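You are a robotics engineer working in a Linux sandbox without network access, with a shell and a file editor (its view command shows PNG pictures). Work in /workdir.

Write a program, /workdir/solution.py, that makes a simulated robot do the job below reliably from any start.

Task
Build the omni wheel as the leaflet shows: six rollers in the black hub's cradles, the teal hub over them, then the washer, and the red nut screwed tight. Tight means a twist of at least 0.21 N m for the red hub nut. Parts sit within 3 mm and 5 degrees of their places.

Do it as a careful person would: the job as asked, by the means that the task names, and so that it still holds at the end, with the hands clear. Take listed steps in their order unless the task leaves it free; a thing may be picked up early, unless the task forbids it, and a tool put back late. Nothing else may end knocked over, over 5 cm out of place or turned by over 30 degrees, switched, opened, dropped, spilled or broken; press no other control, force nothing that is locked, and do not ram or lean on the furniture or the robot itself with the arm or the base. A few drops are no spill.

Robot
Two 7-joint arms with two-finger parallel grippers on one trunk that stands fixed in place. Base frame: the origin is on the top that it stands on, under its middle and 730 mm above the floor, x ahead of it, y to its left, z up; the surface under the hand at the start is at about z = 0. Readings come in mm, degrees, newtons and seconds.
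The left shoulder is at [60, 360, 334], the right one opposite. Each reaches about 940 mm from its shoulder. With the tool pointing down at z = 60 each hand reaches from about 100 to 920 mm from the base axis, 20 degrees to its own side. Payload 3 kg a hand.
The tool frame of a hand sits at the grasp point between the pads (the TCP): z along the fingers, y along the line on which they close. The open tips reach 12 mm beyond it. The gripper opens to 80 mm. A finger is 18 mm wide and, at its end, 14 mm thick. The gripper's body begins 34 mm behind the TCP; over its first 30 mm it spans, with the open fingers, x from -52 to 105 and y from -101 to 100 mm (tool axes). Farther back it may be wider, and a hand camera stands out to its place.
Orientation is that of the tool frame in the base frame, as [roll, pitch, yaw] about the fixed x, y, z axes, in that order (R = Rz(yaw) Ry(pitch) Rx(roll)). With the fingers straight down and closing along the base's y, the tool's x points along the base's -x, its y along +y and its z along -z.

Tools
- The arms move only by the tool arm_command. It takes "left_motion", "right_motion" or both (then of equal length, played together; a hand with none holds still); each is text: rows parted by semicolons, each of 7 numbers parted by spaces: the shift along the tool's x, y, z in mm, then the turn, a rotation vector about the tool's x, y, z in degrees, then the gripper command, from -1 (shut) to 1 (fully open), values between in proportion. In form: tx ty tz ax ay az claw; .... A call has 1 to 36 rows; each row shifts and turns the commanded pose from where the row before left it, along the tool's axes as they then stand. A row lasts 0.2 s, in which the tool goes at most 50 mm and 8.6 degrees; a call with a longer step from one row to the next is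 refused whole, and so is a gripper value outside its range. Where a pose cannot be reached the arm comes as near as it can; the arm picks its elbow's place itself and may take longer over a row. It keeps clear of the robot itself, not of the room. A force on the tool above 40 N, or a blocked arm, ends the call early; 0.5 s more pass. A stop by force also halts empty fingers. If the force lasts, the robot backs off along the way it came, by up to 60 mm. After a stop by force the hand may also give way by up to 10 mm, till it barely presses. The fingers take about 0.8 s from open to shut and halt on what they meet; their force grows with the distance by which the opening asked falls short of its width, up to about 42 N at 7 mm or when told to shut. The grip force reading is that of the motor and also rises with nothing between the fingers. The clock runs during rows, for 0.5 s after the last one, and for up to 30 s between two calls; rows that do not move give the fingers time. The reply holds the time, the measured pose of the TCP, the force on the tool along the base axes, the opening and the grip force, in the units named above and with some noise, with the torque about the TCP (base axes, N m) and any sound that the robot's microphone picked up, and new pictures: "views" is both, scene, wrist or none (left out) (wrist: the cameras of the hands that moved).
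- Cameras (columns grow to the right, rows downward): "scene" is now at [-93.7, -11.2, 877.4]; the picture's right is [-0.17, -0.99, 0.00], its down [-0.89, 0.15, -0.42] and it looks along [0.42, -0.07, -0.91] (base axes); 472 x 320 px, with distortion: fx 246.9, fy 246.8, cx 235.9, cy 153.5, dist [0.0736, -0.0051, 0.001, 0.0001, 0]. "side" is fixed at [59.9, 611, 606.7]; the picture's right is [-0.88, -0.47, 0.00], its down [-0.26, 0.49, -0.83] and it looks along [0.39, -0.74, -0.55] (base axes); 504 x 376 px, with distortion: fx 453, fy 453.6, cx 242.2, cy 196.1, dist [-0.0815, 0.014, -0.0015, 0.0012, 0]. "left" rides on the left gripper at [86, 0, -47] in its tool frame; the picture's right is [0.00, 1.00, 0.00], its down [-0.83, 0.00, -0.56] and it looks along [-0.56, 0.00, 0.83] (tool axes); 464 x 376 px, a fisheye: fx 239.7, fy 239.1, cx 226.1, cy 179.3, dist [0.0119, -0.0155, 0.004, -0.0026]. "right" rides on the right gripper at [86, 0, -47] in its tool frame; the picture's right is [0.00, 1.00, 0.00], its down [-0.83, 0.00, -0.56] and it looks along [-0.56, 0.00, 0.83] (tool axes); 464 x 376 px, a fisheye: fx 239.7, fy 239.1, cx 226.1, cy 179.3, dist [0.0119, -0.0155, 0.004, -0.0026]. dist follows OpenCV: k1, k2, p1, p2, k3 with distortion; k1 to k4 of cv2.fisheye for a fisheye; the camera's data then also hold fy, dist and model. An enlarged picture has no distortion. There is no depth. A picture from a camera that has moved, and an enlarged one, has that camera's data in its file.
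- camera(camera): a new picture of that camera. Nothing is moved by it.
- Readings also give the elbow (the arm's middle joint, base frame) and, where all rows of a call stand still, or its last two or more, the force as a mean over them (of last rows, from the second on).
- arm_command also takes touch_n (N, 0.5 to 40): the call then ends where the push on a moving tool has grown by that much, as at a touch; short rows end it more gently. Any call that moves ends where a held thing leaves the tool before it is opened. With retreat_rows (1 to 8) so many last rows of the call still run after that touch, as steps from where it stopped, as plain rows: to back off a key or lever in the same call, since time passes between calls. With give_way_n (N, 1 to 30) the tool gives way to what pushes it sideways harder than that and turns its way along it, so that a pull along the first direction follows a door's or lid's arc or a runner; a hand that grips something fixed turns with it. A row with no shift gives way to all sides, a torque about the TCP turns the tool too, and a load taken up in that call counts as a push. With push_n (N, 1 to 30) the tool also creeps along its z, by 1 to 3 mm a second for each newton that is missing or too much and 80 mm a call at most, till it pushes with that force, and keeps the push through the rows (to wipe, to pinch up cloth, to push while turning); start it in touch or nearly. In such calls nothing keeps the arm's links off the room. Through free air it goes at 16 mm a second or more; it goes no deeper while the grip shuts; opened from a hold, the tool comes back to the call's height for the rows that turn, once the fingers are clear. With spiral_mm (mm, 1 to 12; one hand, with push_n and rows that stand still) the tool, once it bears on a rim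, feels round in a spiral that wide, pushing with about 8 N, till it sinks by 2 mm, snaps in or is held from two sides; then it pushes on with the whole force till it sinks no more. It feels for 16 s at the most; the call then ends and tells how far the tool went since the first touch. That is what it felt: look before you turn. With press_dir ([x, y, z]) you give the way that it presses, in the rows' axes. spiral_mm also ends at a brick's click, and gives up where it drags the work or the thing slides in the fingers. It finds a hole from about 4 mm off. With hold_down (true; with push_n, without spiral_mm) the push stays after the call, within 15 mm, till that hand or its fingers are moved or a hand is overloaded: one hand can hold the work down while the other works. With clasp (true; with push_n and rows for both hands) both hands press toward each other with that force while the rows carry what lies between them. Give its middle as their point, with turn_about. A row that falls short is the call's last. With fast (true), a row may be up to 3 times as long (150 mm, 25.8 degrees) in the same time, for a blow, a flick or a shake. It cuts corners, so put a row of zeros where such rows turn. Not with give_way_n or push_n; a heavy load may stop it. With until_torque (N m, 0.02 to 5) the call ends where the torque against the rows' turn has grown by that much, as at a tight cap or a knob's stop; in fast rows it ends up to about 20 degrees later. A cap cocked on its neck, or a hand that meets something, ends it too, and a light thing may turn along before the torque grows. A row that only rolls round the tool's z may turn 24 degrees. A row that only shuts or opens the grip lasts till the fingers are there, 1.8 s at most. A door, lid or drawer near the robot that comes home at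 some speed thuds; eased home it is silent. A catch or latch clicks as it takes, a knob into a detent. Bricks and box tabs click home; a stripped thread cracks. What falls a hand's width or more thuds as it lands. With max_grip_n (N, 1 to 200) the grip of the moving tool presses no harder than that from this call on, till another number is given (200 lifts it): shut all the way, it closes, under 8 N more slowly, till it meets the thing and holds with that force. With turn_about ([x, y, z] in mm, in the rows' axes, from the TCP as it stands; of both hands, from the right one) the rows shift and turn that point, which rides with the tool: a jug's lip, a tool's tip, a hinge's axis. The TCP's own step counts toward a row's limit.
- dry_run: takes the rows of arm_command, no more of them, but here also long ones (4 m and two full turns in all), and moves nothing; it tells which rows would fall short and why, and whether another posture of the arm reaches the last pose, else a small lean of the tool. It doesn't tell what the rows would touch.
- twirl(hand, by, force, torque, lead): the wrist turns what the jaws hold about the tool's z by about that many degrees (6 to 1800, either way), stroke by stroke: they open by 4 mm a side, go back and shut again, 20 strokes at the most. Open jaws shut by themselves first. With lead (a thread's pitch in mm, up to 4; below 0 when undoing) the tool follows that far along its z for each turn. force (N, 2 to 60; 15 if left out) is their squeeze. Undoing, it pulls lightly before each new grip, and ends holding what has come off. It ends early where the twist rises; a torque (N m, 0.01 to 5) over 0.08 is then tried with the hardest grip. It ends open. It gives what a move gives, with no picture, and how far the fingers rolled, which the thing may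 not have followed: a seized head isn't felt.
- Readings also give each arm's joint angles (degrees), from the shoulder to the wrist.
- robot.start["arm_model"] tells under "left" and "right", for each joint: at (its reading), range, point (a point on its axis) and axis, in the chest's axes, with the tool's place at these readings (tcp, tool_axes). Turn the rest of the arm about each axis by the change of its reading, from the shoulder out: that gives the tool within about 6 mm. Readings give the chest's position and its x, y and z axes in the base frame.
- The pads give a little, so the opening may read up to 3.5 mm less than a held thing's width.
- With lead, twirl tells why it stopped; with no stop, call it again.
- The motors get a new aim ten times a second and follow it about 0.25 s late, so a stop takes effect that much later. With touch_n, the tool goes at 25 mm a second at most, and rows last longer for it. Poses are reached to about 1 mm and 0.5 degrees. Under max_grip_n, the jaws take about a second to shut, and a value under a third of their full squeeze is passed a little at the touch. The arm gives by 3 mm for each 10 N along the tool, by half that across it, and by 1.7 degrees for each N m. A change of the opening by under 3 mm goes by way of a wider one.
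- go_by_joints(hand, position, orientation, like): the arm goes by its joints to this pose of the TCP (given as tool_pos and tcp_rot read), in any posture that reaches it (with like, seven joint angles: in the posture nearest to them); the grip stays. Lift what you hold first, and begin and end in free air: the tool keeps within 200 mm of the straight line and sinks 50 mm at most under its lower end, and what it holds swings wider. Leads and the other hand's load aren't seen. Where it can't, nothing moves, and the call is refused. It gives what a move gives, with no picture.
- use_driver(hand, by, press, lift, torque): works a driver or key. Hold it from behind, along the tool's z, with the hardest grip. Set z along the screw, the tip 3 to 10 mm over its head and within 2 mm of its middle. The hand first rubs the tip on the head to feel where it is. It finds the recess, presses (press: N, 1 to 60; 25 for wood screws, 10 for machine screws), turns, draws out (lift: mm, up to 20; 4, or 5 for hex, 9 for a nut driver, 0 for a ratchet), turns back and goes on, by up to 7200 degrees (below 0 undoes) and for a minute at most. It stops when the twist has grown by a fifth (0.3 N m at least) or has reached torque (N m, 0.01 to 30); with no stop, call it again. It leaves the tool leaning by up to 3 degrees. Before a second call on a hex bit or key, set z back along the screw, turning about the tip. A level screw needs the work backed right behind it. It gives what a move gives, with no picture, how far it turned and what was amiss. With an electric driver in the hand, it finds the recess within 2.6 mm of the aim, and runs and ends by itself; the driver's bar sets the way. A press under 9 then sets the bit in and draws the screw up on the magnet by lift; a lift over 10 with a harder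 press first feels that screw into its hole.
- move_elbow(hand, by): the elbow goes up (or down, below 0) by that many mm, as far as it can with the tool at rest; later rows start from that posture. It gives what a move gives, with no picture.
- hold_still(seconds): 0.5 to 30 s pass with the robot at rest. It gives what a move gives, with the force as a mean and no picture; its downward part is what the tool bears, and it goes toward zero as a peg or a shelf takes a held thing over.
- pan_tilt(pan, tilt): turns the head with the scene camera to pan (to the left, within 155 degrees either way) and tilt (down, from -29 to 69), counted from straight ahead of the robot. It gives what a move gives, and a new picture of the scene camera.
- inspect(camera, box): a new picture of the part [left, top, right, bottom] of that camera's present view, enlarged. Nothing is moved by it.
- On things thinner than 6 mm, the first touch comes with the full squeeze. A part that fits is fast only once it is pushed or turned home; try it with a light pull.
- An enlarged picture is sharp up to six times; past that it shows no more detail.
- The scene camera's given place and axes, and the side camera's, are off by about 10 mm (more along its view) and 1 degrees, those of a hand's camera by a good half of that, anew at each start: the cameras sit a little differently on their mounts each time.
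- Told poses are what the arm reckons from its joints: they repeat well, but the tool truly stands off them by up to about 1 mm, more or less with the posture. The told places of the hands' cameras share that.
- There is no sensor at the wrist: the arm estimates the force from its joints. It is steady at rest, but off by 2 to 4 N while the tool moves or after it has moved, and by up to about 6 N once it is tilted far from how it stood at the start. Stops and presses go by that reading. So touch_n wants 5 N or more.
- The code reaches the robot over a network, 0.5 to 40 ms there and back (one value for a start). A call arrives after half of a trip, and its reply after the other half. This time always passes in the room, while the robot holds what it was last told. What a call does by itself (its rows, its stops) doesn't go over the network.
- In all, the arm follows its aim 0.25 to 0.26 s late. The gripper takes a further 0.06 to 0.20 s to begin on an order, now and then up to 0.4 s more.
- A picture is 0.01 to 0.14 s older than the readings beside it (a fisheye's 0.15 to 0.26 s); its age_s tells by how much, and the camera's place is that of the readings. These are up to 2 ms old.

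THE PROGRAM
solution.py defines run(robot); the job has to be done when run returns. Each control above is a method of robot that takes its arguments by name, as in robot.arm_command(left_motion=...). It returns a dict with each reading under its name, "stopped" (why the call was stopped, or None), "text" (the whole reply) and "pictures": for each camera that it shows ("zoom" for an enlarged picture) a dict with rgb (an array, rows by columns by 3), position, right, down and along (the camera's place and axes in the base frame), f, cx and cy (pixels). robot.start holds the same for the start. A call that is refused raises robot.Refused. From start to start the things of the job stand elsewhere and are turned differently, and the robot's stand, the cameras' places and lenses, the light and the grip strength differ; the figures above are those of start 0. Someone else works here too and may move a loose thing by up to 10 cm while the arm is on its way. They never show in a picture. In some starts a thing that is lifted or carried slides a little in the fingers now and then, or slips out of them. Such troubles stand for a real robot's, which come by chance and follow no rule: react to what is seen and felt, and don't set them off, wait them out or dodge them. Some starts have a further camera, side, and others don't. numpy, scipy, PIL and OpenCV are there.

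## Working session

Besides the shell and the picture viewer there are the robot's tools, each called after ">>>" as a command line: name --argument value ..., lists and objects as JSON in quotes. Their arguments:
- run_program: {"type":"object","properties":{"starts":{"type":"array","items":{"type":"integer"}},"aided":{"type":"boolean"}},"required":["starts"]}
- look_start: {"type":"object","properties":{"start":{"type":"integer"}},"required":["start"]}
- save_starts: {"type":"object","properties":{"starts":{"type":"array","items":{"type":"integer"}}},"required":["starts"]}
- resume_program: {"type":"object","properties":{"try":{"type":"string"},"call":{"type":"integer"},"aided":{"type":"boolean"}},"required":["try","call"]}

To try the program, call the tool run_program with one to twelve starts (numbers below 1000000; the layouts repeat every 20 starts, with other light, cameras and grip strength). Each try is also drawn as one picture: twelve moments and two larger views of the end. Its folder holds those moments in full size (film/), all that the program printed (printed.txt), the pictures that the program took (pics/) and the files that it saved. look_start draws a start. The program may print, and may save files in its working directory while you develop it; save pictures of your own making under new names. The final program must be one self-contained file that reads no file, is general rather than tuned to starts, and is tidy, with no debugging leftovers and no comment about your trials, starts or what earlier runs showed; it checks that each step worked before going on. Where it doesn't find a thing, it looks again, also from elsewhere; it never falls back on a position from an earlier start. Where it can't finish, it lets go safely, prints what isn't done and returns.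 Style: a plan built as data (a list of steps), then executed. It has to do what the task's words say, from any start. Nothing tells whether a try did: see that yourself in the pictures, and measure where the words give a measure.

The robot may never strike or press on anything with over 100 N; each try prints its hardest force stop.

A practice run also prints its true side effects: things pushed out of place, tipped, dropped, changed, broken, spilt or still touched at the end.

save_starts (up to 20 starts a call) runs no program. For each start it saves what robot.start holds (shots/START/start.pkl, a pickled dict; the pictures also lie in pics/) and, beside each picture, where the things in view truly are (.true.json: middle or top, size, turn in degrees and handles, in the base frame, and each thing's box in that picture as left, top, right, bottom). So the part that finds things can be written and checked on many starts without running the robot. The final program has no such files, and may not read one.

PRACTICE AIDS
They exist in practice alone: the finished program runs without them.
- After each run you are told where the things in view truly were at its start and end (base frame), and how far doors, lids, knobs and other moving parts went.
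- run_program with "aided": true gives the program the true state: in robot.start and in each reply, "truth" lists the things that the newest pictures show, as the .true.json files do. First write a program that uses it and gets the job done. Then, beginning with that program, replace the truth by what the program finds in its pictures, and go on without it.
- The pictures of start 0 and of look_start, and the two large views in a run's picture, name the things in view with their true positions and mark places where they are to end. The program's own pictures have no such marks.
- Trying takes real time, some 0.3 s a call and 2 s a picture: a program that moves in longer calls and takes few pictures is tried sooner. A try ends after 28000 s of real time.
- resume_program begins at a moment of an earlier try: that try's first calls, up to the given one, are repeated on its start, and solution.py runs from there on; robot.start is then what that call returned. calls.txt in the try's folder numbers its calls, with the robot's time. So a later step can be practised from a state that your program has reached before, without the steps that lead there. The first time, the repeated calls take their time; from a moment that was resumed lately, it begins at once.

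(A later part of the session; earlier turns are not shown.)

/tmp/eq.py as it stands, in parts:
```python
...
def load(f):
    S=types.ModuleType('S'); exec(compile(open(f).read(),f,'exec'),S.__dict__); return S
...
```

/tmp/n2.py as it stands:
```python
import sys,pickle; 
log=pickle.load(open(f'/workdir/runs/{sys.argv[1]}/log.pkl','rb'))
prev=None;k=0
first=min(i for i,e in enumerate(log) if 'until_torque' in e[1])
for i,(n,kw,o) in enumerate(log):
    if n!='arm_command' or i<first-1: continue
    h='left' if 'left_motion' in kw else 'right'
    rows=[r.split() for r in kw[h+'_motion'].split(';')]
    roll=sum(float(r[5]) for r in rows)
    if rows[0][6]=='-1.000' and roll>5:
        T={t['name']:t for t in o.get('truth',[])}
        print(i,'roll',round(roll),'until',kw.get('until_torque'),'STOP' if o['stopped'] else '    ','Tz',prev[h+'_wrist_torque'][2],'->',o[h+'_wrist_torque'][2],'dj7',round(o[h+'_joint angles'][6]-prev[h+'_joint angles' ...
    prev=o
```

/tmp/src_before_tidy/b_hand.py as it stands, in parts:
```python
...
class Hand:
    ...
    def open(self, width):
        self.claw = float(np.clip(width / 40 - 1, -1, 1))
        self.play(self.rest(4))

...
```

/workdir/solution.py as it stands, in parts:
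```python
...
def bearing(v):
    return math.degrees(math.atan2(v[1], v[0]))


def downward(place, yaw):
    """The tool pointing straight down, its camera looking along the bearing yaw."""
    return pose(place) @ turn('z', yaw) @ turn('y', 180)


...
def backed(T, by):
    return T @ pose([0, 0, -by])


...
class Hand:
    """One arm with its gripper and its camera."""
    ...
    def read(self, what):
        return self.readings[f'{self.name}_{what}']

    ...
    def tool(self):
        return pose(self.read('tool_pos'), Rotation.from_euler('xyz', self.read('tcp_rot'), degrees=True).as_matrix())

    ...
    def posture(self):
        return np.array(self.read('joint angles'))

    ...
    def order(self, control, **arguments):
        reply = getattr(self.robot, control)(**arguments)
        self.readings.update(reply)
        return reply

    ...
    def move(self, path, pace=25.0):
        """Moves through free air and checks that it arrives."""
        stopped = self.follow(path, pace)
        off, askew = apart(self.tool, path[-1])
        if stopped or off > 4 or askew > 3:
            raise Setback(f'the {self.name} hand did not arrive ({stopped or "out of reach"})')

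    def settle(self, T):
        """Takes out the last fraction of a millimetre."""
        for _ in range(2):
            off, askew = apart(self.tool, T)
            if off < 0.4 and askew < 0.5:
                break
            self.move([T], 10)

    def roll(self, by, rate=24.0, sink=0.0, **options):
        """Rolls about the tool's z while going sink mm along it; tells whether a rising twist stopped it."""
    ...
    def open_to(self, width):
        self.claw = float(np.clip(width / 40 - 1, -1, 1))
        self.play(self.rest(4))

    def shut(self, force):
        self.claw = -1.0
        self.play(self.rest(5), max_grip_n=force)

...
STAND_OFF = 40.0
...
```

```bash
cd /workdir; sed -n 200,214p src/d_world.py; for r in 047_start1065 047_start1060 042_start1045; do echo $r; python3 /tmp/n2.py $r | tail -12; done; grep -l twirl runs/*/calls.txt | head -20
```

```text
    grips(28, 0, 3.5, 2.5, range(-20, 21, 10), [0]) + grips(28, 0, 1, 1, [0], (0, -4, 4), cost=2),
    [pose([0, 0, 38.7])], sure=0.72)
WASHER_RIMS = [(13.56, 1.5, (-1, 1)), (14, 1.12, (0, 1)), (14, -1.12, (0.2, 1)),
               (5.19, 1.5, (-1, 1)), (4.35, 0.75, (-1, 0))]
NUT = Kind(
    'nut', red,
    [lathe([(13.05, -3.95), (13.75, -3.25), (13.75, 5.85), (13.05, 6.55)]), lathe([(8.6, -6.55), (8.6, -3.95)])],
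    [post(0, 0, 14, -6.5, 6.5)], 2,
    [turn('z', spin) for spin in range(0, 360, 15)], [np.eye(4)] + tilted((20, 40), range(0, 360, 45)),
    grips(28, 1.5, 4.5, 2, range(-50, 51, 10), (0, -4, 4))
    + grips(28, 2.2, 0, 0, range(-45, 46, 9), (0, -5, 5), cost=7),
    [pose([0, 0, 54.2])])
NUT_HOME = 46.5
KINDS = [ROLLER, TEAL_HUB, WASHER, NUT]
047_start1065
507 roll 300 until 0.18      Tz 0.04 -> -0.09 dj7 260.3 grip 20.6 25.1 nut 5.0 hub -91.0
513 roll 300 until 0.18      Tz -0.05 -> -0.02 dj7 257.7 grip 20.9 21.2 nut 66.0 hub -91.0
519 roll 300 until 0.18      Tz -0.04 -> 0.1 dj7 257.7 grip 25.2 24.8 nut 127.0 hub -91.0
524 roll 300 until 0.18      Tz 0.11 -> 0.0 dj7 256.6 grip 20.6 20.3 nut -174.0 hub -90.0
528 roll 300 until 0.18 STOP Tz -0.09 -> 0.02 dj7 77.7 grip 20.7 20.6 nut 98.0 hub -89.0
532 roll 120 until None      Tz 0.02 -> 0.17 dj7 102.9 grip 33.3 34.4 nut 39.0 hub -91.0
536 roll 18 until 0.21 STOP Tz 0.08 -> -0.05 dj7 2.8 grip 43.1 43.1 nut 41.0 hub -89.0
541 roll 120 until None      Tz 0.02 -> 0.23 dj7 102.7 grip 33.8 35.0 nut 35.0 hub -91.0
545 roll 18 until 0.21 STOP Tz 0.09 -> 0.04 dj7 0.7 grip 43.4 43.3 nut 36.0 hub -89.0
550 roll 120 until None      Tz 0.0 -> 0.33 dj7 103.7 grip 33.9 33.5 nut 34.0 hub -91.0
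556 roll 18 until 0.21 STOP Tz 0.05 -> -0.12 dj7 0.8 grip 43.4 42.3 nut 36.0 hub -89.0
560 roll 60 until None      Tz 0.04 -> -0.03 dj7 51.3 grip 33.8 32.6 nut 34.0 hub -91.0
047_start1060
442 roll 300 until 0.18      Tz -0.22 -> -0.08 dj7 -267.8 grip 24.9 24.7 nut -108.0 hub -90.0
446 roll 300 until 0.18      Tz -0.16 -> -0.13 dj7 -269.0 grip 24.1 24.3 nut -48.0 hub -91.0
452 roll 300 until 0.18      Tz -0.16 -> -0.15 dj7 -269.0 grip 23.9 24.8 nut 11.0 hub -90.0
458 roll 300 until 0.18      Tz -0.05 -> -0.2 dj7 -268.1 grip 24.9 24.4 nut 71.0 hub -90.0
464 roll 300 until 0.18 STOP Tz -0.17 -> -0.13 dj7 -77.7 grip 24.4 23.1 nut -4.0 hub -89.0
470 roll 120 until None      Tz -0.18 -> -0.03 dj7 -105.7 grip 33.2 32.7 nut -16.0 hub -91.0
476 roll 18 until 0.21 STOP Tz -0.09 -> -0.19 dj7 -0.7 grip 41.9 41.9 nut -14.0 hub -89.0
482 roll 120 until None      Tz -0.03 -> 0.05 dj7 -105.3 grip 32.8 33.2 nut -17.0 hub -91.0
488 roll 18 until 0.21 STOP Tz -0.06 -> -0.25 dj7 -0.3 grip 42.1 41.9 nut -15.0 hub -89.0
494 roll 120 until None      Tz -0.01 -> 0.04 dj7 -105.6 grip 32.9 33.0 nut -18.0 hub -91.0
500 roll 18 until 0.21 STOP Tz -0.05 -> -0.2 dj7 -0.5 grip 42.5 42.0 nut -16.0 hub -89.0
506 roll 60 until None      Tz -0.14 -> 0.15 dj7 -52.8 grip 32.8 33.7 nut -18.0 hub -91.0
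042_start1045
runs/017_start19/calls.txt
runs/018_start19/calls.txt
runs/019_start19/calls.txt
runs/021_start19/calls.txt
runs/022_start19/calls.txt
runs/025_start19/calls.txt
runs/029_start99/calls.txt
runs/041_start1043/calls.txtTraceback (most recent call last):
  File "/tmp/n2.py", line 4, in <module>
    first=min(i for i,e in enumerate(log) if 'until_torque' in e[1])
ValueError: min() iterable argument is empty
```

```bash
cd /workdir; cat > dev/exp_nut.py <<'EOF'


def run(robot):
    np.set_printoptions(suppress=True, precision=2, linewidth=170)
    if 'right' not in robot.start['pictures']:
        robot.start['pictures']['right'] = robot.camera(camera='right')['pictures']['right']
    R = dict(robot.start)
    h = Hand(robot, 'right', R)
    def tell(tag):
        T = {t['name']: t for t in robot.inspect(camera='right', box=[150, 150, 310, 310]).get('truth', [])}
        n, b = T.get('red hub nut', {}), T.get('black lower hub', {})
        print(tag, 'z', h.read('tool_pos')[2], 'j7', h.posture[6], 'op', h.opening, 'grip', h.read('grasp_force'), 'Tz', h.read('wrist_torque')[2], 'F', h.read('ft_force'), 'nut', n.get('yaw'), 'hub', b.get('yaw'))
    def brief(tag):
        print(tag, 'j7', h.posture[6], 'op', h.opening, 'grip', h.read('grasp_force'), 'Tz', h.read('wrist_torque')[2])
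    centre = h.tool[:3, 3].copy()
    print(h.tool)
    def take(z, squeeze, wound):
        h.open_to(37); h.roll(wound - h.wrist)
        h.settle(downward([centre[0], centre[1], z], bearing(-h.tool[:3, 0])))
        h.shut(squeeze)
    z0 = centre[2] - STAND_OFF
    h.move([downward([centre[0], centre[1], z0], bearing(-h.tool[:3, 0]))], 8)
    for dz in (0, 3):
        take(z0 + dz, 200, -15); tell('take %s' % dz)
        for k in range(3):
            print('  stop', h.roll(18, rate=3, until_torque=0.21)); brief('  after')
        tell('end')
    take(z0, 200, -15); tell('take')
    for k in range(4):
        h.roll(20, rate=5); brief('fwd')
    for k in range(2):
        h.roll(-1, rate=5); brief('back')
    tell('end')
    for tq in (0.15, 0.17, 0.19):
        take(z0, 200, -15)
        print(tq, 'stop', h.roll(18, rate=3, until_torque=tq)); brief('  after')
    take(z0, 200, -15); h.open_to(37); tell('before twirl')
    for tq in (0.21, 0.25, 0.3):
        o = h.order('twirl', hand='right', by=180, force=30, torque=tq, lead=1.25)
        print(' | '.join(l for l in o['text'].split('\n') if not l.startswith(('left_', 'right_', 'chest', 'head', 'left j', 'right j'))))
        tell('after twirl %s' % tq)
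    h.open_to(37)
    h.move([backed(h.tool, STAND_OFF)], 8)
EOF
cat src/[a-z]_*.py | grep -v '# DEV$' > solution.py; cat dev/exp_nut.py >> solution.py; python3 -m py_compile solution.py; grep -n "^STAND_OFF" src/*.py
```

```text
src/f_plan.py:5:STAND_OFF = 40.0
```

>>> resume_program --try "049_start2005" --call 416 --aided true

```text
start 2005: the program ran to its end; ended at 781 s after 64 calls; force stops 0; side effects: none; picture: runs/050_start2005/film.png
truly, at the start (base frame, mm): orange roller middle [413.0, 10.0, 18.0], turned 173.0 degrees; orange roller middle [197.0, 138.0, 10.0], turned 146.0 degrees; orange roller middle [431.0, 79.0, 13.0], turned 176.0 degrees; orange roller middle [256.0, 372.0, 10.0], turned -134.0 degrees; orange roller middle [244.0, 213.0, 18.0], turned 56.0 degrees; orange roller middle [238.0, 83.0, 18.0], turned -171.0 degrees; teal upper hub middle [272.0, -133.0, 19.0], turned 91.0 degrees; steel hub washer middle [368.0, -215.0, 19.0], turned -90.0 degrees; red hub nut middle [451.0, -164.0, 7.0], turned 116.0 degrees; leaflet middle [590.0, 33.0, 133.0], turned -92.0 degrees; orange club t-shirt middle [586.0, -400.0, 39.0], its own corners (two of the hem, then the upper outer ends) [[667.0, -404.0, 6.0], [591.0, -422.0, 5.0], [570.0, -301.0, 5.0], [647.0, -473.0, 7.0]], the middle of its top edge [494.0, -347.0, 6.0], 17% lying open; gray shirt tote middle [595.0, -390.0, 43.0], turned 90.0 degrees; black lower hub middle [328.0, 30.0, 31.0], turned -90.0 degrees; omni wheel kit board middle [320.0, 30.0, 12.0], turned -90.0 degrees
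truly, at the end (base frame, mm): orange roller middle [328.0, -12.0, 19.0], turned -180.0 degrees; orange roller middle [328.0, 72.0, 19.0], turned 180.0 degrees; orange roller middle [364.0, 9.0, 19.0], turned 60.0 degrees; orange roller middle [291.0, 9.0, 19.0], turned -60.0 degrees; orange roller middle [291.0, 51.0, 19.0], turned 60.0 degrees; orange roller middle [364.0, 51.0, 19.0], turned 120.0 degrees; teal upper hub middle [328.0, 30.0, 29.0], turned 90.0 degrees; steel hub washer middle [328.0, 31.0, 38.0], turned -90.0 degrees; red hub nut middle [328.0, 30.0, 46.0], turned -30.0 degrees; black lower hub middle [328.0, 30.0, 31.0], turned -90.0 degrees; omni wheel kit board middle [320.0, 30.0, 12.0], turned -90.0 degrees; leaflet middle [590.0, 33.0, 133.0], turned -92.0 degrees
[[  0.76  -0.64  -0.   327.9 ]
 [ -0.64  -0.76  -0.    29.7 ]
 [ -0.     0.    -1.    94.6 ]
 [  0.     0.     0.     1.  ]]
take 0 z 54.7 j7 -59.1 op 26.8 grip 39.0 Tz -0.3 F [1.4, 2.3, 0.5] nut -27.0 hub -91.0
  stop False
  after j7 -42.0 op 26.8 grip 39.2 Tz -0.12
  stop True
  after j7 -34.8 op 26.8 grip 39.2 Tz -0.28
  stop False
  after j7 -18.0 op 26.8 grip 38.8 Tz -0.01
end z 54.1 j7 -18.0 op 26.8 grip 38.8 Tz -0.01 F [1.2, -1.5, -0.3] nut -28.0 hub -91.0
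take 3 z 58.6 j7 -59.0 op 26.4 grip 38.7 Tz -0.31 F [1.7, 1.3, 1.6] nut -28.0 hub -91.0
  stop False
  after j7 -42.0 op 26.8 grip 38.7 Tz 0.01
  stop False
  after j7 -24.8 op 26.8 grip 39.3 Tz 0.04
  stop False
  after j7 -7.4 op 26.4 grip 39.2 Tz 0.06
end z 58.2 j7 -7.4 op 26.4 grip 39.2 Tz 0.06 F [1.7, 0.9, 1.3] nut -29.0 hub -91.0
take z 54.9 j7 -57.8 op 26.8 grip 39.0 Tz -0.29 F [2.5, 1.8, 0.3] nut -29.0 hub -91.0
fwd j7 -38.7 op 26.8 grip 39.3 Tz 0.02
fwd j7 -19.2 op 26.8 grip 39.3 Tz -0.06
fwd j7 -0.4 op 26.4 grip 38.9 Tz 0.01
fwd j7 18.5 op 27.2 grip 39.2 Tz 0.06
back j7 18.0 op 27.2 grip 39.0 Tz -0.21
back j7 17.0 op 27.2 grip 39.4 Tz -0.18
end z 54.0 j7 17.0 op 27.2 grip 39.4 Tz -0.18 F [2.1, -0.3, 0.3] nut -28.0 hub -89.0
0.15 stop False
  after j7 -39.5 op 26.8 grip 39.1 Tz 0.0
0.17 stop True
  after j7 -50.9 op 26.4 grip 39.1 Tz -0.29
0.19 stop True
  after j7 -53.8 op 26.4 grip 38.9 Tz -0.2
before twirl z 54.7 j7 -59.5 op 36.8 grip 0.0 Tz -0.38 F [1.1, 1.2, -0.6] nut -29.0 hub -90.0
clock: 749.6 | fingers rolled: 2.0 | strokes: 2 | stopped: the twist at the wrist rose to the torque asked for
after twirl 0.21 z 54.6 j7 -54.8 op 41.6 grip 0.0 Tz -0.23 F [1.5, -1.3, -0.3] nut -29.0 hub -89.0
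clock: 762.5 | fingers rolled: 11.0 | strokes: 2 | stopped: the twist at the wrist rose to the torque asked for
after twirl 0.25 z 54.1 j7 -35.9 op 42.0 grip 0.0 Tz -0.18 F [1.3, -0.3, -1.1] nut -29.0 hub -89.0
clock: 777.1 | fingers rolled: 29.0 | strokes: 2 | stopped: the twist at the wrist rose to the torque asked for
after twirl 0.3 z 53.6 j7 5.9 op 42.0 grip 0.0 Tz -0.25 F [1.7, -0.5, -0.5] nut -30.0 hub -90.0
```

```bash
cd /workdir; cat > /tmp/n3.py <<'EOF'
import sys,pickle,glob,numpy as np
for f in sorted(glob.glob('/workdir/runs/0[34]*/log.pkl')):
    try: log=pickle.load(open(f,'rb'))
    except Exception: continue
    free=[];slip=[];g=[];full=[];stops=[];prev=None;take=[]
    for i,(n,kw,o) in enumerate(log):
        if n!='arm_command' or 'refused' in o: continue
        h='left' if 'left_motion' in kw else 'right'
        rows=[r.split() for r in kw[h+'_motion'].split(';')]
        roll=round(sum(float(r[5]) for r in rows)); lat=sum(abs(float(r[0]))+abs(float(r[1])) for r in rows)
        if rows[0][6]=='-1.000' and lat==0:
            if roll==300 and not o['stopped']: free.append(o[h+'_wrist_torque'][2]); take.append(prev[h+'_wrist_torque'][2])
            if roll==120: slip.append(o[h+'_wrist_torque'][2]); g.append(o[h+'_grasp_force'])
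            if roll==18: full.append(o[h+'_grasp_force']); stops.append('S' if o['stopped'] else '-')
        prev=o
    if slip and free: print(f.split('/')[3],h,'take %.2f free %.2f(%d) slip-free %.2f sd %.2f (%d) grip %.0f full %.0f'%(np.mean(take),np.mean(free),len(free),np.mean(slip)-np.mean(free),np.std(slip),len(slip),np.mean(g),np.mean(full) if full else 0),''.join(stops))
EOF
python3 /tmp/n3.py
```

```text
037_start1002 right take 0.02 free 0.02(41) slip-free -0.01 sd 0.04 (15) grip 27 full 27 ---------------
037_start1007 right take -0.03 free -0.03(19) slip-free -0.00 sd 0.04 (4) grip 26 full 26 ----
037_start1008 right take 0.10 free 0.11(23) slip-free -0.04 sd 0.07 (10) grip 29 full 29 ----------
037_start1012 right take -0.12 free -0.11(22) slip-free 0.01 sd 0.08 (5) grip 24 full 24 -----
037_start1020 left take 0.00 free 0.01(7) slip-free -0.04 sd 0.09 (3) grip 27 full 28 SSS
039_start1022 right take 0.16 free 0.04(6) slip-free 0.09 sd 0.06 (4) grip 24 full 24 -SSS
039_start1027 right take -0.01 free -0.03(7) slip-free -0.02 sd 0.10 (3) grip 27 full 28 SSS
039_start1029 right take 0.01 free -0.02(6) slip-free 0.05 sd 0.06 (4) grip 24 full 25 -SSS
039_start1032 right take -0.03 free 0.00(7) slip-free 0.11 sd 0.06 (3) grip 30 full 30 SSS
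039_start1035 left take 0.01 free -0.03(7) slip-free 0.16 sd 0.02 (3) grip 30 full 31 SSS
039_start1038 right take 0.00 free -0.01(7) slip-free 0.07 sd 0.07 (6) grip 24 full 24 S--SSS
040_start1021 left take -0.05 free -0.02(7) slip-free 0.14 sd 0.04 (3) grip 31 full 30 SSS
040_start1024 right take -0.05 free -0.11(7) slip-free 0.17 sd 0.11 (3) grip 30 full 30 SSS
040_start1030 left take -0.14 free -0.10(7) slip-free 0.09 sd 0.15 (4) grip 21 full 21 -SSS
040_start1033 left take -0.05 free -0.12(7) slip-free 0.11 sd 0.08 (3) grip 23 full 23 SSS
040_start1034 right take -0.09 free -0.11(7) slip-free 0.11 sd 0.02 (3) grip 28 full 27 SSS
040_start1036 left take -0.07 free -0.06(7) slip-free 0.08 sd 0.18 (3) grip 31 full 31 SSS
040_start1039 right take -0.05 free -0.10(7) slip-free 0.03 sd 0.08 (3) grip 23 full 23 SSS
040_start1043 left take -0.01 free -0.05(9) slip-free 0.01 sd 0.11 (33) grip 25 full 25 S--S---S-----S-S----S---S-S---SSS
042_start1049 right take -0.01 free 0.02(7) slip-free -0.02 sd 0.13 (6) grip 29 full 29 SS-SSS
042_start1051 left take -0.10 free -0.12(24) slip-free -0.00 sd 0.06 (24) grip 35 full 35 ------------------------
044_start1046 right take -0.03 free -0.03(6) slip-free 0.09 sd 0.08 (4) grip 37 full 37 -SSS
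045_start1057 right take 0.07 free 0.01(7) slip-free 0.01 sd 0.04 (3) grip 33 full 33 SSS
046_start1040 left take 0.07 free 0.08(6) slip-free 0.10 sd 0.07 (4) grip 38 full 38 -SSS
047_start1060 left take -0.12 free -0.13(7) slip-free 0.15 sd 0.04 (3) grip 33 full 42 SSS
047_start1065 right take 0.02 free 0.00(7) slip-free 0.24 sd 0.07 (3) grip 34 full 43 SSS
047_start1066 right take -0.02 free 0.00(7) slip-free -0.04 sd 0.04 (3) grip 21 full 21 SSS
047_start1068 right take -0.04 free -0.02(7) slip-free -0.04 sd 0.09 (3) grip 32 full 32 SSS
047_start1071 left take 0.02 free 0.04(7) slip-free -0.01 sd 0.01 (3) grip 23 full 23 SSS
047_start1077 right take 0.14 free 0.12(4) slip-free 0.05 sd 0.11 (7) grip 34 full 39 ----SSS
048_start1065 right take 0.03 free -0.01(7) slip-free 0.11 sd 0.05 (3) grip 35 full 43 SSS
```

```bash
cd /workdir; cat > dev/exp_nut.py <<'EOF'


def run(robot):
    np.set_printoptions(suppress=True, precision=2, linewidth=170)
    if 'right' not in robot.start['pictures']:
        robot.start['pictures']['right'] = robot.camera(camera='right')['pictures']['right']
    R = dict(robot.start)
    h = Hand(robot, 'right', R)
    def truth():
        T = {t['name']: t for t in robot.inspect(camera='right', box=[150, 150, 310, 310]).get('truth', [])}
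        n, b = T.get('red hub nut', {}), T.get('black lower hub', {})
        return 'nut %s hub %s' % (n.get('yaw'), b.get('yaw'))
    def tz():
        a = h.read('wrist_torque')[2]
        return [a] + [h.order('hold_still', seconds=s)['right_wrist_torque'][2] for s in (0.5, 2)]
    centre = h.tool[:3, 3].copy()
    def take(z, squeeze, wound):
        h.open_to(37); h.roll(wound - h.wrist)
        h.settle(downward([centre[0], centre[1], z], bearing(-h.tool[:3, 0])))
        h.shut(squeeze)
    z0 = centre[2] - STAND_OFF
    h.move([downward([centre[0], centre[1], z0], bearing(-h.tool[:3, 0]))], 8)
    h.roll(-15 - h.wrist)
    for k in range(3):
        h.roll(10, rate=5); print('open fwd', tz())
    for k in range(3):
        h.roll(-10, rate=5); print('open back', tz())
    take(z0, 200, 30); print('take', tz(), truth())
    for k in range(8):
        h.roll(-8, rate=4); print('undo', round(h.wrist, 1), tz(), truth())
    for k in range(16):
        h.roll(6, rate=3); print('fwd', round(h.wrist, 1), tz(), truth())
    h.roll(60); print('fast', round(h.wrist, 1), tz(), truth())
    take(z0 - 3, 200, -15); print('take deep', tz(), truth())
    for k in range(3):
        h.roll(20, rate=5); print('fwd', round(h.wrist, 1), tz(), truth())
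    h.open_to(37)
    h.move([backed(h.tool, STAND_OFF)], 8)
EOF
cat src/[a-z]_*.py | grep -v '# DEV$' > solution.py; cat dev/exp_nut.py >> solution.py; python3 -m py_compile solution.py
```

```text
(no output)
```

>>> resume_program --try "049_start2005" --call 416 --aided true

```text
start 2005: the program ran to its end; ended at 856 s after 151 calls; force stops 0; side effects: none; picture: runs/051_start2005/film.png
truly, at the start (base frame, mm): orange roller middle [413.0, 10.0, 18.0], turned 173.0 degrees; orange roller middle [197.0, 138.0, 10.0], turned 146.0 degrees; orange roller middle [431.0, 79.0, 13.0], turned 176.0 degrees; orange roller middle [256.0, 372.0, 10.0], turned -134.0 degrees; orange roller middle [244.0, 213.0, 18.0], turned 56.0 degrees; orange roller middle [238.0, 83.0, 18.0], turned -171.0 degrees; teal upper hub middle [272.0, -133.0, 19.0], turned 91.0 degrees; steel hub washer middle [368.0, -215.0, 19.0], turned -90.0 degrees; red hub nut middle [451.0, -164.0, 7.0], turned 116.0 degrees; leaflet middle [590.0, 33.0, 133.0], turned -92.0 degrees; orange club t-shirt middle [586.0, -400.0, 39.0], its own corners (two of the hem, then the upper outer ends) [[667.0, -404.0, 6.0], [591.0, -422.0, 5.0], [570.0, -301.0, 5.0], [647.0, -473.0, 7.0]], the middle of its top edge [494.0, -347.0, 6.0], 17% lying open; gray shirt tote middle [595.0, -390.0, 43.0], turned 90.0 degrees; black lower hub middle [328.0, 30.0, 31.0], turned -90.0 degrees; omni wheel kit board middle [320.0, 30.0, 12.0], turned -90.0 degrees
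truly, at the end (base frame, mm): orange roller middle [328.0, -12.0, 19.0], turned 180.0 degrees; orange roller middle [328.0, 72.0, 19.0], turned 179.0 degrees; orange roller middle [364.0, 9.0, 19.0], turned 59.0 degrees; orange roller middle [291.0, 9.0, 19.0], turned -61.0 degrees; orange roller middle [291.0, 51.0, 19.0], turned 59.0 degrees; orange roller middle [364.0, 50.0, 19.0], turned 119.0 degrees; teal upper hub middle [328.0, 30.0, 29.0], turned 89.0 degrees; steel hub washer middle [328.0, 30.0, 38.0], turned -91.0 degrees; red hub nut middle [328.0, 30.0, 46.0], turned -73.0 degrees; black lower hub middle [328.0, 30.0, 31.0], turned -91.0 degrees; omni wheel kit board middle [320.0, 30.0, 12.0], turned -90.0 degrees; leaflet middle [590.0, 33.0, 133.0], turned -92.0 degrees
open fwd [-0.23, -0.22, -0.29]
open fwd [-0.15, -0.15, -0.2]
open fwd [-0.4, -0.32, -0.3]
open back [-0.14, -0.17, -0.24]
open back [-0.16, -0.11, -0.16]
open back [-0.15, -0.1, -0.16]
take [-0.35, -0.34, -0.3] nut -27.0 hub -91.0
undo 21.1 [-0.49, -0.39, -0.26] nut -25.0 hub -89.0
undo 13.4 [-0.37, -0.33, -0.23] nut -24.0 hub -89.0
undo 5.3 [-0.36, -0.39, -0.37] nut -24.0 hub -89.0
undo -1.9 [-0.25, -0.29, -0.25] nut -24.0 hub -89.0
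undo -9.8 [-0.44, -0.33, -0.33] nut -23.0 hub -89.0
undo -17.5 [-0.59, -0.43, -0.39] nut -22.0 hub -89.0
undo -25.3 [-0.54, -0.66, -0.52] nut -21.0 hub -89.0
undo -33.0 [-0.43, -0.27, -0.13] nut -15.0 hub -89.0
fwd -27.9 [-0.11, -0.07, -0.05] nut -16.0 hub -91.0
fwd -22.1 [0.12, -0.01, -0.09] nut -17.0 hub -91.0
fwd -16.1 [-0.03, -0.08, -0.08] nut -18.0 hub -91.0
fwd -10.3 [0.04, -0.01, -0.03] nut -18.0 hub -91.0
fwd -4.6 [-0.18, -0.2, -0.2] nut -19.0 hub -91.0
fwd 0.9 [0.04, -0.06, -0.09] nut -20.0 hub -91.0
fwd 6.9 [-0.15, -0.16, -0.22] nut -20.0 hub -91.0
fwd 12.8 [-0.06, -0.1, -0.04] nut -20.0 hub -91.0
fwd 18.7 [-0.12, -0.09, -0.13] nut -20.0 hub -91.0
fwd 24.3 [-0.13, -0.09, -0.14] nut -21.0 hub -91.0
fwd 30.0 [-0.06, -0.12, -0.12] nut -21.0 hub -91.0
fwd 35.6 [-0.08, -0.07, -0.13] nut -21.0 hub -91.0
fwd 41.0 [-0.09, 0.02, -0.14] nut -22.0 hub -91.0
fwd 47.1 [-0.09, -0.08, -0.13] nut -23.0 hub -91.0
fwd 52.8 [0.06, 0.02, 0.0] nut -23.0 hub -91.0
fwd 58.4 [-0.24, -0.2, -0.17] nut -23.0 hub -91.0
fast 113.8 [-0.11, -0.17, -0.16] nut -24.0 hub -91.0
take deep [-0.34, -0.44, -0.35] nut -23.0 hub -90.0
fwd 12.4 [-0.12, -0.12, -0.11] nut -36.0 hub -91.0
fwd 31.6 [-0.24, -0.4, -0.38] nut -53.0 hub -91.0
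fwd 50.2 [-0.12, -0.24, -0.25] nut -72.0 hub -91.0
```

```bash
cd /workdir; cat > /tmp/n4.py <<'EOF'
import sys,pickle,glob,numpy as np
def wrap(a): return (a+180)%360-180
for f in sorted(glob.glob('/workdir/runs/0[34]*/log.pkl')):
    try: log=pickle.load(open(f,'rb'))
    except Exception: continue
    prev=None; tot=0; last=None; seq=[]; zs=[]; full=0
    for i,(n,kw,o) in enumerate(log):
        if n!='arm_command' or 'refused' in o: continue
        h='left' if 'left_motion' in kw else 'right'
        rows=[r.split() for r in kw[h+'_motion'].split(';')]
        roll=round(sum(float(r[5]) for r in rows)); lat=sum(abs(float(r[0]))+abs(float(r[1])) for r in rows)
        def rel(o):
            T={t['name']:t for t in o.get('truth',[])}
            if 'red hub nut' in T and 'black lower hub' in T: return T['red hub nut']['yaw']-T['black lower hub']['yaw'], T['red hub nut']['foot_top_z']
        if rows[0][6]=='-1.000' and lat==0 and roll>10 and rel(o) and rel(prev):
            if last is None: last=rel(prev)[0]
            d=(last-rel(o)[0]+30)%360-30
            tot+=d; last=rel(o)[0]; seq.append('%d%s'%(tot,'S' if o['stopped'] else '')); zs.append(o[h+'_tool_pos'][2]); full=max(full,o[h+'_grasp_force']); ft=rel(o)[1]
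        prev=o
    if seq: print(f.split('/')[3],h[0],'full %.0f z %.1f'%(full,zs[-1]),ft,' '.join(seq[5:22]), '...',seq[-1])
EOF
python3 /tmp/n4.py
```

```text
030_start99 l full 44 z 54.1 [40.0, 53.0] 1802 2102 2184S ... 2184S
031_start99 l full 43 z 54.6 [40.0, 53.0]  ... 46
032_start99 l full 43 z 54.0 [40.0, 53.0]  ... 45
033_start99 l full 43 z 52.9 [40.0, 53.0] 66 66 67 67 67 69 70 70 69 75 75 76 69 75 77 77 49S ... 77S
034_start99 l full 44 z 54.1 [40.0, 53.0] 90S 91 70 78 79 79 80 80 74 83 84 85 85 86 74 90 90 ... 92
035_start99 l full 43 z 55.1 [40.0, 53.0]  ... 143
036_start1010 l full 22 z 57.0 [41.0, 55.0] 1663S 1700S 1775 1850 ... 1850
036_start1013 l full 30 z 55.8 [40.0, 53.0] 1795 2095 2174S 2173S 2182 2183 ... 2183
036_start1016 l full 27 z 55.5 [40.0, 53.0] 1798 2098 2200S 2208S 2229 2232 ... 2232
037_start1002 r full 30 z 55.9 [45.0, 58.0] 309 309 309 309 310 310 310 310 310 310 310 310 310 310 310 310 310 ... 708
037_start1007 r full 27 z 59.7 [46.0, 59.0] 157 157 157 157 157 157 157 157 157 157 157 157 157 157 157 313 313 ... 314
037_start1008 r full 30 z 55.5 [46.0, 59.0] 152 153 153 153 153 153 153 153 153 153 153 153 153 153 153 202S 273 ... 273
037_start1012 r full 25 z 60.8 [45.0, 58.0] 392 393 393 393 393 393 393 393 393 393 393 393 393 393 393 393 393 ... 634
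037_start1020 l full 30 z 55.9 [40.0, 53.0] 1796 2096 2222S 2241 2242S 2243 2243S 2244 2244S 2245 ... 2245
039_start1022 r full 25 z 55.6 [40.0, 53.0] 1254 1556 1855 2154 2163S 2184 2183S 2184 2185S 2186 2187S 2187 ... 2187
039_start1027 r full 29 z 55.1 [40.0, 53.0] 1800 2099 2199S 2241 2242S 2243 2243S 2245 2245S 2245 ... 2245
039_start1029 r full 28 z 55.6 [40.0, 54.0] 1715S 1834 1852 2151 2161S 2184 2184S 2185 2185S 2186 2185S 2186 ... 2186
039_start1032 r full 31 z 54.8 [40.0, 53.0] 1795 2093 2173S 2180 2181S 2181 2182S 2183 2184S 2183 ... 2183
039_start1035 l full 32 z 55.1 [40.0, 53.0] 1798 2098 2177S 2191 2190S 2191 2192S 2192 2192S 2192 ... 2192
039_start1038 r full 24 z 55.1 [40.0, 53.0] 1798 2099 2174S 2178 2178S 2181 2181 2180S 2181 2182 2182S 2183 2183S 2183 2183S 2184 2185S ... 2185
040_start1021 l full 32 z 56.0 [40.0, 53.0] 1795 2095 2177S 2186 2186S 2187 2187S 2188 2188S 2188 ... 2188
040_start1024 r full 31 z 55.5 [40.0, 53.0] 1801 2101 2217S 2240 2240S 2243 2244S 2245 2245S 2245 ... 2245
040_start1030 l full 22 z 55.8 [40.0, 53.0] 1796 2096 2177S 2180 2181 2181S 2181 2181S 2182 2182S 2183 2184S 2183 ... 2183
040_start1033 l full 24 z 55.8 [40.0, 53.0] 1800 2100 2178S 2182 2183S 2184 2185S 2185 2185S 2186 ... 2186
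040_start1034 r full 28 z 55.3 [40.0, 53.0] 1800 2098 2187S 2237 2238S 2239 2239S 2240 2240S 2241 ... 2241
040_start1036 l full 32 z 55.7 [40.0, 53.0] 1800 2100 2216S 2241 2242S 2243 2244S 2247 2247S 2247 ... 2247
040_start1039 r full 24 z 55.3 [40.0, 53.0] 1797 2097 2158S 2179 2179S 2181 2181S 2183 2183S 2183 ... 2183
040_start1043 l full 28 z 55.6 [40.0, 53.0] 1795 2095 2175S 2178 2179S 2179 2179 2180S 2181 2181 2181S 2182 2182S 2183 2183 2184S 2184 ... 2192
042_start1049 r full 30 z 55.1 [40.0, 53.0] 1795 2095 2174S 2182 2182S 2183 2183S 2184 2184 2185S 2186 2186S 2187 2187S 2188 2189S 2188 ... 2188
042_start1051 l full 36 z 55.3 [40.0, 53.0] 878 1179 1296 1314 1614 1733 1751 2051 2171 2189 2489 2608 2626 2926 3046 3064 3364 ... 10515
044_start1046 r full 38 z 54.3 [40.0, 53.0] 1795 1898S 2018 2036 2163S 2188 2188S 2189 2189S 2189 2189S 2190 ... 2190
045_start1057 r full 33 z 55.5 [40.0, 53.0] 1799 2097 2156S 2183 2183S 2184 2185S 2186 2187S 2187 ... 2187
046_start1040 l full 38 z 56.0 [40.0, 53.0] 1135 1434 1735 2036 2178S 2190 2190S 2191 2191S 2191 2191S 2191 ... 2191
047_start1060 l full 42 z 56.1 [40.0, 53.0] 1804 2104 2180S 2190 2190S 2191 2191S 2192 2192S 2192 ... 2192
047_start1065 r full 43 z 55.4 [40.0, 53.0] 1796 2098 2187S 2244 2244S 2248 2249S 2249 2249S 2249 ... 2249
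047_start1066 r full 21 z 55.1 [40.0, 53.0] 1797 2097 2176S 2181 2182S 2183 2184S 2184 2185S 2184 ... 2184
047_start1068 r full 33 z 56.0 [40.0, 53.0] 1797 2097 2175S 2185 2185S 2185 2186S 2186 2186S 2186 ... 2186
047_start1071 l full 23 z 55.6 [40.0, 53.0] 1798 2097 2164S 2179 2179S 2180 2181S 2181 2181S 2182 ... 2182
047_start1077 r full 39 z 55.2 [40.0, 53.0] 1059 1104S 1224 1242 1435S 1554 1572 1628S 1748 1766 2066 2126S 2189 2189S 2191 2191S 2192 ... 2193
048_start1065 r full 43 z 55.3 [40.0, 53.0] 1796 2096 2221S 2245 2245S 2246 2246S 2246 2247S 2247 ... 2247
```

```bash
cd /workdir; cat > dev/exp_nut.py <<'EOF'


def run(robot):
    np.set_printoptions(suppress=True, precision=2, linewidth=170)
    if 'right' not in robot.start['pictures']:
        robot.start['pictures']['right'] = robot.camera(camera='right')['pictures']['right']
    R = dict(robot.start)
    h = Hand(robot, 'right', R)
    h.order('inspect', camera='right', box=[100, 100, 360, 360])
    def truth():
        T = {t['name']: t for t in R.get('truth', [])}
        n, b, w, t = (T.get(k, {}) for k in ('red hub nut', 'black lower hub', 'steel hub washer', 'teal upper hub'))
        extra = [l for l in R['text'].split('\n') if not l.startswith(('left_', 'right_', 'chest', 'head', 'left j', 'right j', 'clock'))]
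        return 'w %.0f z %.1f op %.1f Tz %.2f Fz %.1f nut %s %s hub %s washer %s %s %s teal %s %s' % (h.wrist, h.tool[2, 3], h.opening, h.read('wrist_torque')[2], h.read('ft_force')[2], n.get('yaw'), n.get('foot_top_z'), b.get('yaw'), w.get('yaw'), w.get('centre'), w.get('tilt'), t.get('tilt'), [e[:60] for e in extra])
    centre = h.tool[:3, 3].copy()
    def take(z, squeeze, wound):
        h.open_to(37); h.roll(wound - h.wrist)
        h.settle(downward([centre[0], centre[1], z], bearing(-h.tool[:3, 0])))
        h.shut(squeeze)
    z0 = centre[2] - STAND_OFF
    h.move([downward([centre[0], centre[1], z0], bearing(-h.tool[:3, 0]))], 8)
    print([t for t in R['truth'] if 'nut' in t['name'] or 'washer' in t['name']])
    take(z0, 200, -30); print('take', truth())
    h.roll(60); print('fwd', truth())
    take(z0 - 3, 200, -60); print('take deep', truth())
    for k in range(9):
        h.roll(15, rate=5); print('fwd', truth())
    take(z0 - 3, 200, 90); print('take deep', truth())
    for k in range(5):
        h.roll(-36); print('undo', truth())
    take(z0, 200, -100); print('take', truth())
    for k in range(12):
        h.roll(18, rate=6); print('fwd', truth())
    h.open_to(37)
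    h.move([backed(h.tool, STAND_OFF)], 8)
    h.order('inspect', camera='right', box=[150, 150, 310, 310])
EOF
cat src/[a-z]_*.py | grep -v '# DEV$' > solution.py; cat dev/exp_nut.py >> solution.py; python3 -m py_compile solution.py
```

```text
(no output)
```

>>> resume_program --try "049_start2005" --call 416 --aided true

```text
start 2005: the program ran to its end; ended at 735 s after 53 calls; force stops 0; side effects: none; picture: runs/052_start2005/film.png
truly, at the start (base frame, mm): orange roller middle [413.0, 10.0, 18.0], turned 173.0 degrees; orange roller middle [197.0, 138.0, 10.0], turned 146.0 degrees; orange roller middle [431.0, 79.0, 13.0], turned 176.0 degrees; orange roller middle [256.0, 372.0, 10.0], turned -134.0 degrees; orange roller middle [244.0, 213.0, 18.0], turned 56.0 degrees; orange roller middle [238.0, 83.0, 18.0], turned -171.0 degrees; teal upper hub middle [272.0, -133.0, 19.0], turned 91.0 degrees; steel hub washer middle [368.0, -215.0, 19.0], turned -90.0 degrees; red hub nut middle [451.0, -164.0, 7.0], turned 116.0 degrees; leaflet middle [590.0, 33.0, 133.0], turned -92.0 degrees; orange club t-shirt middle [586.0, -400.0, 39.0], its own corners (two of the hem, then the upper outer ends) [[667.0, -404.0, 6.0], [591.0, -422.0, 5.0], [570.0, -301.0, 5.0], [647.0, -473.0, 7.0]], the middle of its top edge [494.0, -347.0, 6.0], 17% lying open; gray shirt tote middle [595.0, -390.0, 43.0], turned 90.0 degrees; black lower hub middle [328.0, 30.0, 31.0], turned -90.0 degrees; omni wheel kit board middle [320.0, 30.0, 12.0], turned -90.0 degrees
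truly, at the end (base frame, mm): orange roller middle [327.0, -12.0, 19.0], turned 179.0 degrees; orange roller middle [328.0, 72.0, 19.0], turned 179.0 degrees; orange roller middle [363.0, 9.0, 19.0], turned 59.0 degrees; orange roller middle [291.0, 10.0, 19.0], turned -61.0 degrees; orange roller middle [292.0, 52.0, 19.0], turned 58.0 degrees; orange roller middle [364.0, 51.0, 19.0], turned 119.0 degrees; teal upper hub middle [328.0, 30.0, 29.0], turned 89.0 degrees; steel hub washer middle [328.0, 31.0, 38.0], turned -91.0 degrees; red hub nut middle [328.0, 30.0, 46.0], turned -23.0 degrees; black lower hub middle [328.0, 30.0, 31.0], turned -91.0 degrees; omni wheel kit board middle [320.0, 30.0, 12.0], turned -90.0 degrees; leaflet middle [590.0, 33.0, 133.0], turned -92.0 degrees
 58 z 52.3 op 26.8 Tz 0.03 Fz 5.0 nut -81.0 [40.0, 53.0] hub -91.0 washer -91.0 [328.0, 31.0, 38.0] 0 teal 0 []
fwd w 72 z 52.3 op 27.2 Tz 0.19 Fz 5.3 nut -88.0 [40.0, 53.0] hub -91.0 washer -91.0 [328.0, 31.0, 38.0] 0 teal 0 []
take deep w 89 z 51.4 op 26.8 Tz -0.25 Fz 0.5 nut -87.0 [40.0, 53.0] hub -90.0 washer -90.0 [328.0, 30.0, 38.0] 0 teal 0 []
undo w 56 z 51.6 op 26.8 Tz -0.58 Fz -1.1 nut -86.0 [40.0, 53.0] hub -89.0 washer -89.0 [328.0, 31.0, 38.0] 0 teal 0 []
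undo w 21 z 52.2 op 27.2 Tz -0.29 Fz 2.7 nut -86.0 [40.0, 53.0] hub -89.0 washer -89.0 [328.0, 31.0, 38.0] 0 teal 0 []
undo w -13 z 52.1 op 26.8 Tz -0.31 Fz 1.5 nut -60.0 [40.0, 53.0] hub -89.0 washer -89.0 [328.0, 31.0, 38.0] 0 teal 0 []
undo w -48 z 52.3 op 26.8 Tz -0.33 Fz 1.7 nut -39.0 [40.0, 53.0] hub -89.0 washer -89.0 [328.0, 30.0, 38.0] 0 teal 0 []
undo w -83 z 52.4 op 26.8 Tz -0.22 Fz 1.6 nut -6.0 [40.0, 53.0] hub -89.0 washer -89.0 [328.0, 30.0, 39.0] 0 teal 0 []
take w -100 z 54.0 op 26.8 Tz -0.31 Fz -0.4 nut -6.0 [40.0, 53.0] hub -90.0 washer -89.0 [327.0, 31.0, 38.0] 0 teal 0 []
fwd w -83 z 54.0 op 26.8 Tz -0.17 Fz 0.6 nut -20.0 [40.0, 53.0] hub -91.0 washer -91.0 [328.0, 31.0, 38.0] 0 teal 0 []
fwd w -65 z 53.9 op 26.8 Tz -0.12 Fz -0.1 nut -20.0 [40.0, 53.0] hub -91.0 washer -91.0 [328.0, 31.0, 38.0] 0 teal 0 []
fwd w -48 z 53.9 op 26.8 Tz -0.07 Fz -0.3 nut -21.0 [40.0, 53.0] hub -91.0 washer -91.0 [328.0, 31.0, 38.0] 0 teal 0 []
fwd w -30 z 53.9 op 26.8 Tz -0.02 Fz 0.0 nut -21.0 [40.0, 53.0] hub -91.0 washer -91.0 [328.0, 31.0, 38.0] 0 teal 0 []
fwd w -12 z 54.0 op 26.8 Tz -0.12 Fz -1.0 nut -21.0 [40.0, 53.0] hub -91.0 washer -91.0 [328.0, 30.0, 39.0] 0 teal 0 []
fwd w 5 z 54.0 op 26.8 Tz -0.02 Fz 0.9 nut -22.0 [40.0, 53.0] hub -91.0 washer -91.0 [328.0, 31.0, 39.0] 0 teal 0 []
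fwd w 22 z 54.0 op 26.8 Tz 0.01 Fz -0.3 nut -22.0 [40.0, 53.0] hub -91.0 washer -91.0 [328.0, 30.0, 39.0] 0 teal 0 []
fwd w 40 z 54.0 op 26.8 Tz -0.37 Fz -1.3 nut -22.0 [40.0, 53.0] hub -91.0 washer -91.0 [328.0, 31.0, 39.0] 0 teal 0 []
fwd w 56 z 53.9 op 27.2 Tz -0.09 Fz 0.5 nut -22.0 [40.0, 53.0] hub -91.0 washer -91.0 [328.0, 31.0, 38.0] 0 teal 0 []
fwd w 73 z 53.9 op 26.4 Tz -0.09 Fz -1.0 nut -23.0 [40.0, 53.0] hub -91.0 washer -91.0 [328.0, 31.0, 38.0] 0 teal 0 []
fwd w 90 z 53.9 op 26.8 Tz -0.01 Fz -0.1 nut -23.0 [40.0, 53.0] hub -91.0 washer -91.0 [328.0, 31.0, 38.0] 0 teal 0 []
fwd w 106 z 54.0 op 26.8 Tz -0.17 Fz -0.7 nut -23.0 [40.0, 53.0] hub -91.0 washer -91.0 [328.0, 31.0, 38.0] 0 teal 0 []
```

```bash
cd /workdir; head -24 runs/052_start2005/printed.txt | cut -c1-900; ls runs/052_start2005/pics
```

```text
[{'name': 'steel hub washer', 'centre': [328.0, 31.0, 38.0], 'size': [28.0, 28.0, 3.0], 'yaw': -90.0, 'tilt': 0, 'foot_top_z': [37.0, 40.0]}, {'name': 'red hub nut', 'centre': [328.0, 30.0, 46.0], 'size': [28.0, 28.0, 13.0], 'yaw': -27.0, 'tilt': 0, 'foot_top_z': [40.0, 53.0]}]
take w -29 z 55.0 op 27.2 Tz -0.34 Fz 0.7 nut -27.0 [40.0, 53.0] hub -90.0 washer -90.0 [328.0, 30.0, 39.0] 0 teal 0 []
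fwd w 29 z 54.5 op 26.8 Tz 0.00 Fz 0.7 nut -28.0 [40.0, 53.0] hub -91.0 washer -90.0 [328.0, 30.0, 39.0] 0 teal 0 []
take deep w -58 z 52.2 op 26.8 Tz -0.19 Fz 0.5 nut -27.0 [40.0, 53.0] hub -90.0 washer -90.0 [328.0, 30.0, 38.0] 0 teal 0 []
fwd w -43 z 52.2 op 26.8 Tz -0.05 Fz 3.1 nut -41.0 [40.0, 53.0] hub -91.0 washer -90.0 [328.0, 31.0, 38.0] 0 teal 0 []
fwd w -28 z 52.2 op 26.8 Tz 0.11 Fz 3.8 nut -46.0 [40.0, 53.0] hub -91.0 washer -91.0 [328.0, 31.0, 38.0] 0 teal 0 []
fwd w -14 z 52.3 op 27.2 Tz 0.27 Fz 2.5 nut -48.0 [40.0, 53.0] hub -91.0 washer -91.0 [328.0, 31.0, 38.0] 0 teal 0 []
fwd w 1 z 52.3 op 26.8 Tz -0.04 Fz 3.7 nut -48.0 [40.0, 53.0] hub -91.0 washer -91.0 [328.0, 31.0, 38.0] 0 teal 0 []
fwd w 15 z 52.3 op 26.8 Tz -0.06 Fz 3.2 nut -49.0 [40.0, 53.0] hub -91.0 washer -91.0 [328.0, 31.0, 38.0] 0 teal 0 []
fwd w 30 z 52.3 op 26.8 Tz 0.07 Fz 4.2 nut -54.0 [40.0, 53.0] hub -91.0 washer -91.0 [328.0, 31.0, 38.0] 0 teal 0 []
fwd w 44 z 52.3 op 26.8 Tz -0.16 Fz 3.9 nut -67.0 [40.0, 53.0] hub -91.0 washer -91.0 [328.0, 31.0, 38.0] 0 teal 0 []
fwd w 58 z 52.3 op 26.8 Tz 0.03 Fz 5.0 nut -81.0 [40.0, 53.0] hub -91.0 washer -91.0 [328.0, 31.0, 38.0] 0 teal 0 []
fwd w 72 z 52.3 op 27.2 Tz 0.19 Fz 5.3 nut -88.0 [40.0, 53.0] hub -91.0 washer -91.0 [328.0, 31.0, 38.0] 0 teal 0 []
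take deep w 89 z 51.4 op 26.8 Tz -0.25 Fz 0.5 nut -87.0 [40.0, 53.0] hub -90.0 washer -90.0 [328.0, 30.0, 38.0] 0 teal 0 []
undo w 56 z 51.6 op 26.8 Tz -0.58 Fz -1.1 nut -86.0 [40.0, 53.0] hub -89.0 washer -89.0 [328.0, 31.0, 38.0] 0 teal 0 []
undo w 21 z 52.2 op 27.2 Tz -0.29 Fz 2.7 nut -86.0 [40.0, 53.0] hub -89.0 washer -89.0 [328.0, 31.0, 38.0] 0 teal 0 []
undo w -13 z 52.1 op 26.8 Tz -0.31 Fz 1.5 nut -60.0 [40.0, 53.0] hub -89.0 washer -89.0 [328.0, 31.0, 38.0] 0 teal 0 []
undo w -48 z 52.3 op 26.8 Tz -0.33 Fz 1.7 nut -39.0 [40.0, 53.0] hub -89.0 washer -89.0 [328.0, 30.0, 38.0] 0 teal 0 []
undo w -83 z 52.4 op 26.8 Tz -0.22 Fz 1.6 nut -6.0 [40.0, 53.0] hub -89.0 washer -89.0 [328.0, 30.0, 39.0] 0 teal 0 []
take w -100 z 54.0 op 26.8 Tz -0.31 Fz -0.4 nut -6.0 [40.0, 53.0] hub -90.0 washer -89.0 [327.0, 31.0, 38.0] 0 teal 0 []
fwd w -83 z 54.0 op 26.8 Tz -0.17 Fz 0.6 nut -20.0 [40.0, 53.0] hub -91.0 washer -91.0 [328.0, 31.0, 38.0] 0 teal 0 []
fwd w -65 z 53.9 op 26.8 Tz -0.12 Fz -0.1 nut -20.0 [40.0, 53.0] hub -91.0 washer -91.0 [328.0, 31.0, 38.0] 0 teal 0 []
fwd w -48 z 53.9 op 26.8 Tz -0.07 Fz -0.3 nut -21.0 [40.0, 53.0] hub -91.0 washer -91.0 [328.0, 31.0, 38.0] 0 teal 0 []
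fwd w -30 z 53.9 op 26.8 Tz -0.02 Fz 0.0 nut -21.0 [40.0, 53.0] hub -91.0 washer -91.0 [328.0, 31.0, 38.0] 0 teal 0 []
466_right.json
466_right.png
467_zoom.json
467_zoom.png
520_zoom.json
520_zoom.png
```

```bash
cd /workdir; for r in 033 034 035; do echo == $r; head -70 runs/${r}_start99/printed.txt | cut -c1-200; done
```

```text
== 033
restored 030_start99 32 248.5 248.5
near -13
grip 8 10.7 from -12 to [8, 11, 11, 11] opening 27.1
grip 12 10.4 from -9 to [8, 8, 9, 9] opening 27.1
grip 16 13.2 from -10 to [9, 11, 12, 12] opening 26.9
grip 21 20.8 from -11 to [11, 17, 17, 18] opening 26.9
grip 26 22.7 from -10 to [11, 17, 19, 19] opening 26.9
until 0.08 from -11 to -9 True
until 0.08 from -12 to -5 True
until 0.12 from -12 to 8 True
until 0.12 from -11 to 5 True
until 0.16 from -12 to 17 True
until 0.16 from -12 to 13 True
until 0.2 from -11 to 18 True
until 0.2 from -12 to 10 True
until 0.25 from -11 to 16 True
until 0.25 from -11 to 14 True
until 0.3 from -12 to 14 True
until 0.3 from -11 to 19 True
== 034
restored 030_start99 32 248.5 248.5
near -13
until 0.3 from -12 to 20 True
until 0.35 from -11 to 15 True
until 0.4 from -11 to 28 True
until 0.45 from -4 to 29 True
until 0.5 from -3 to 32 True
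until 0.6 from -7 to 33 False
grip 30 24.8 from -4 to [12, 20, 21, 21, 22, 22] opening 26.9
grip 35 33.3 from -7 to [16, 25, 26, 27, 27, 28] opening 26.7
grip 200 43.7 from -10 to [16, 32, 32, 33, 34, 34] opening 26.7
[35, 35, 35, 36, 36, 36, 37, 37, 37, 38, 38, 38, 39, 39, 39, 39]
== 035
restored 030_start99 32 248.5 248.5
near -13
steps [-8, -3, 1, 6, 11, 16, 21, 26, 30, 35, 39] 43.3
grip 12 7.9 from 40 to 40 opening 27.6
grip 21 19.1 from 40 to 56 opening 26.9
grip 200 43.5 from 56 to 85 opening 26.7
undo 12 10.6 from 85 to 85 opening 27.4
undo 21 19.5 from 85 to 84 opening 26.9
undo 30 28.9 from 84 to 83 opening 26.9
undo 200 43.6 from 83 to 62 opening 26.7
```

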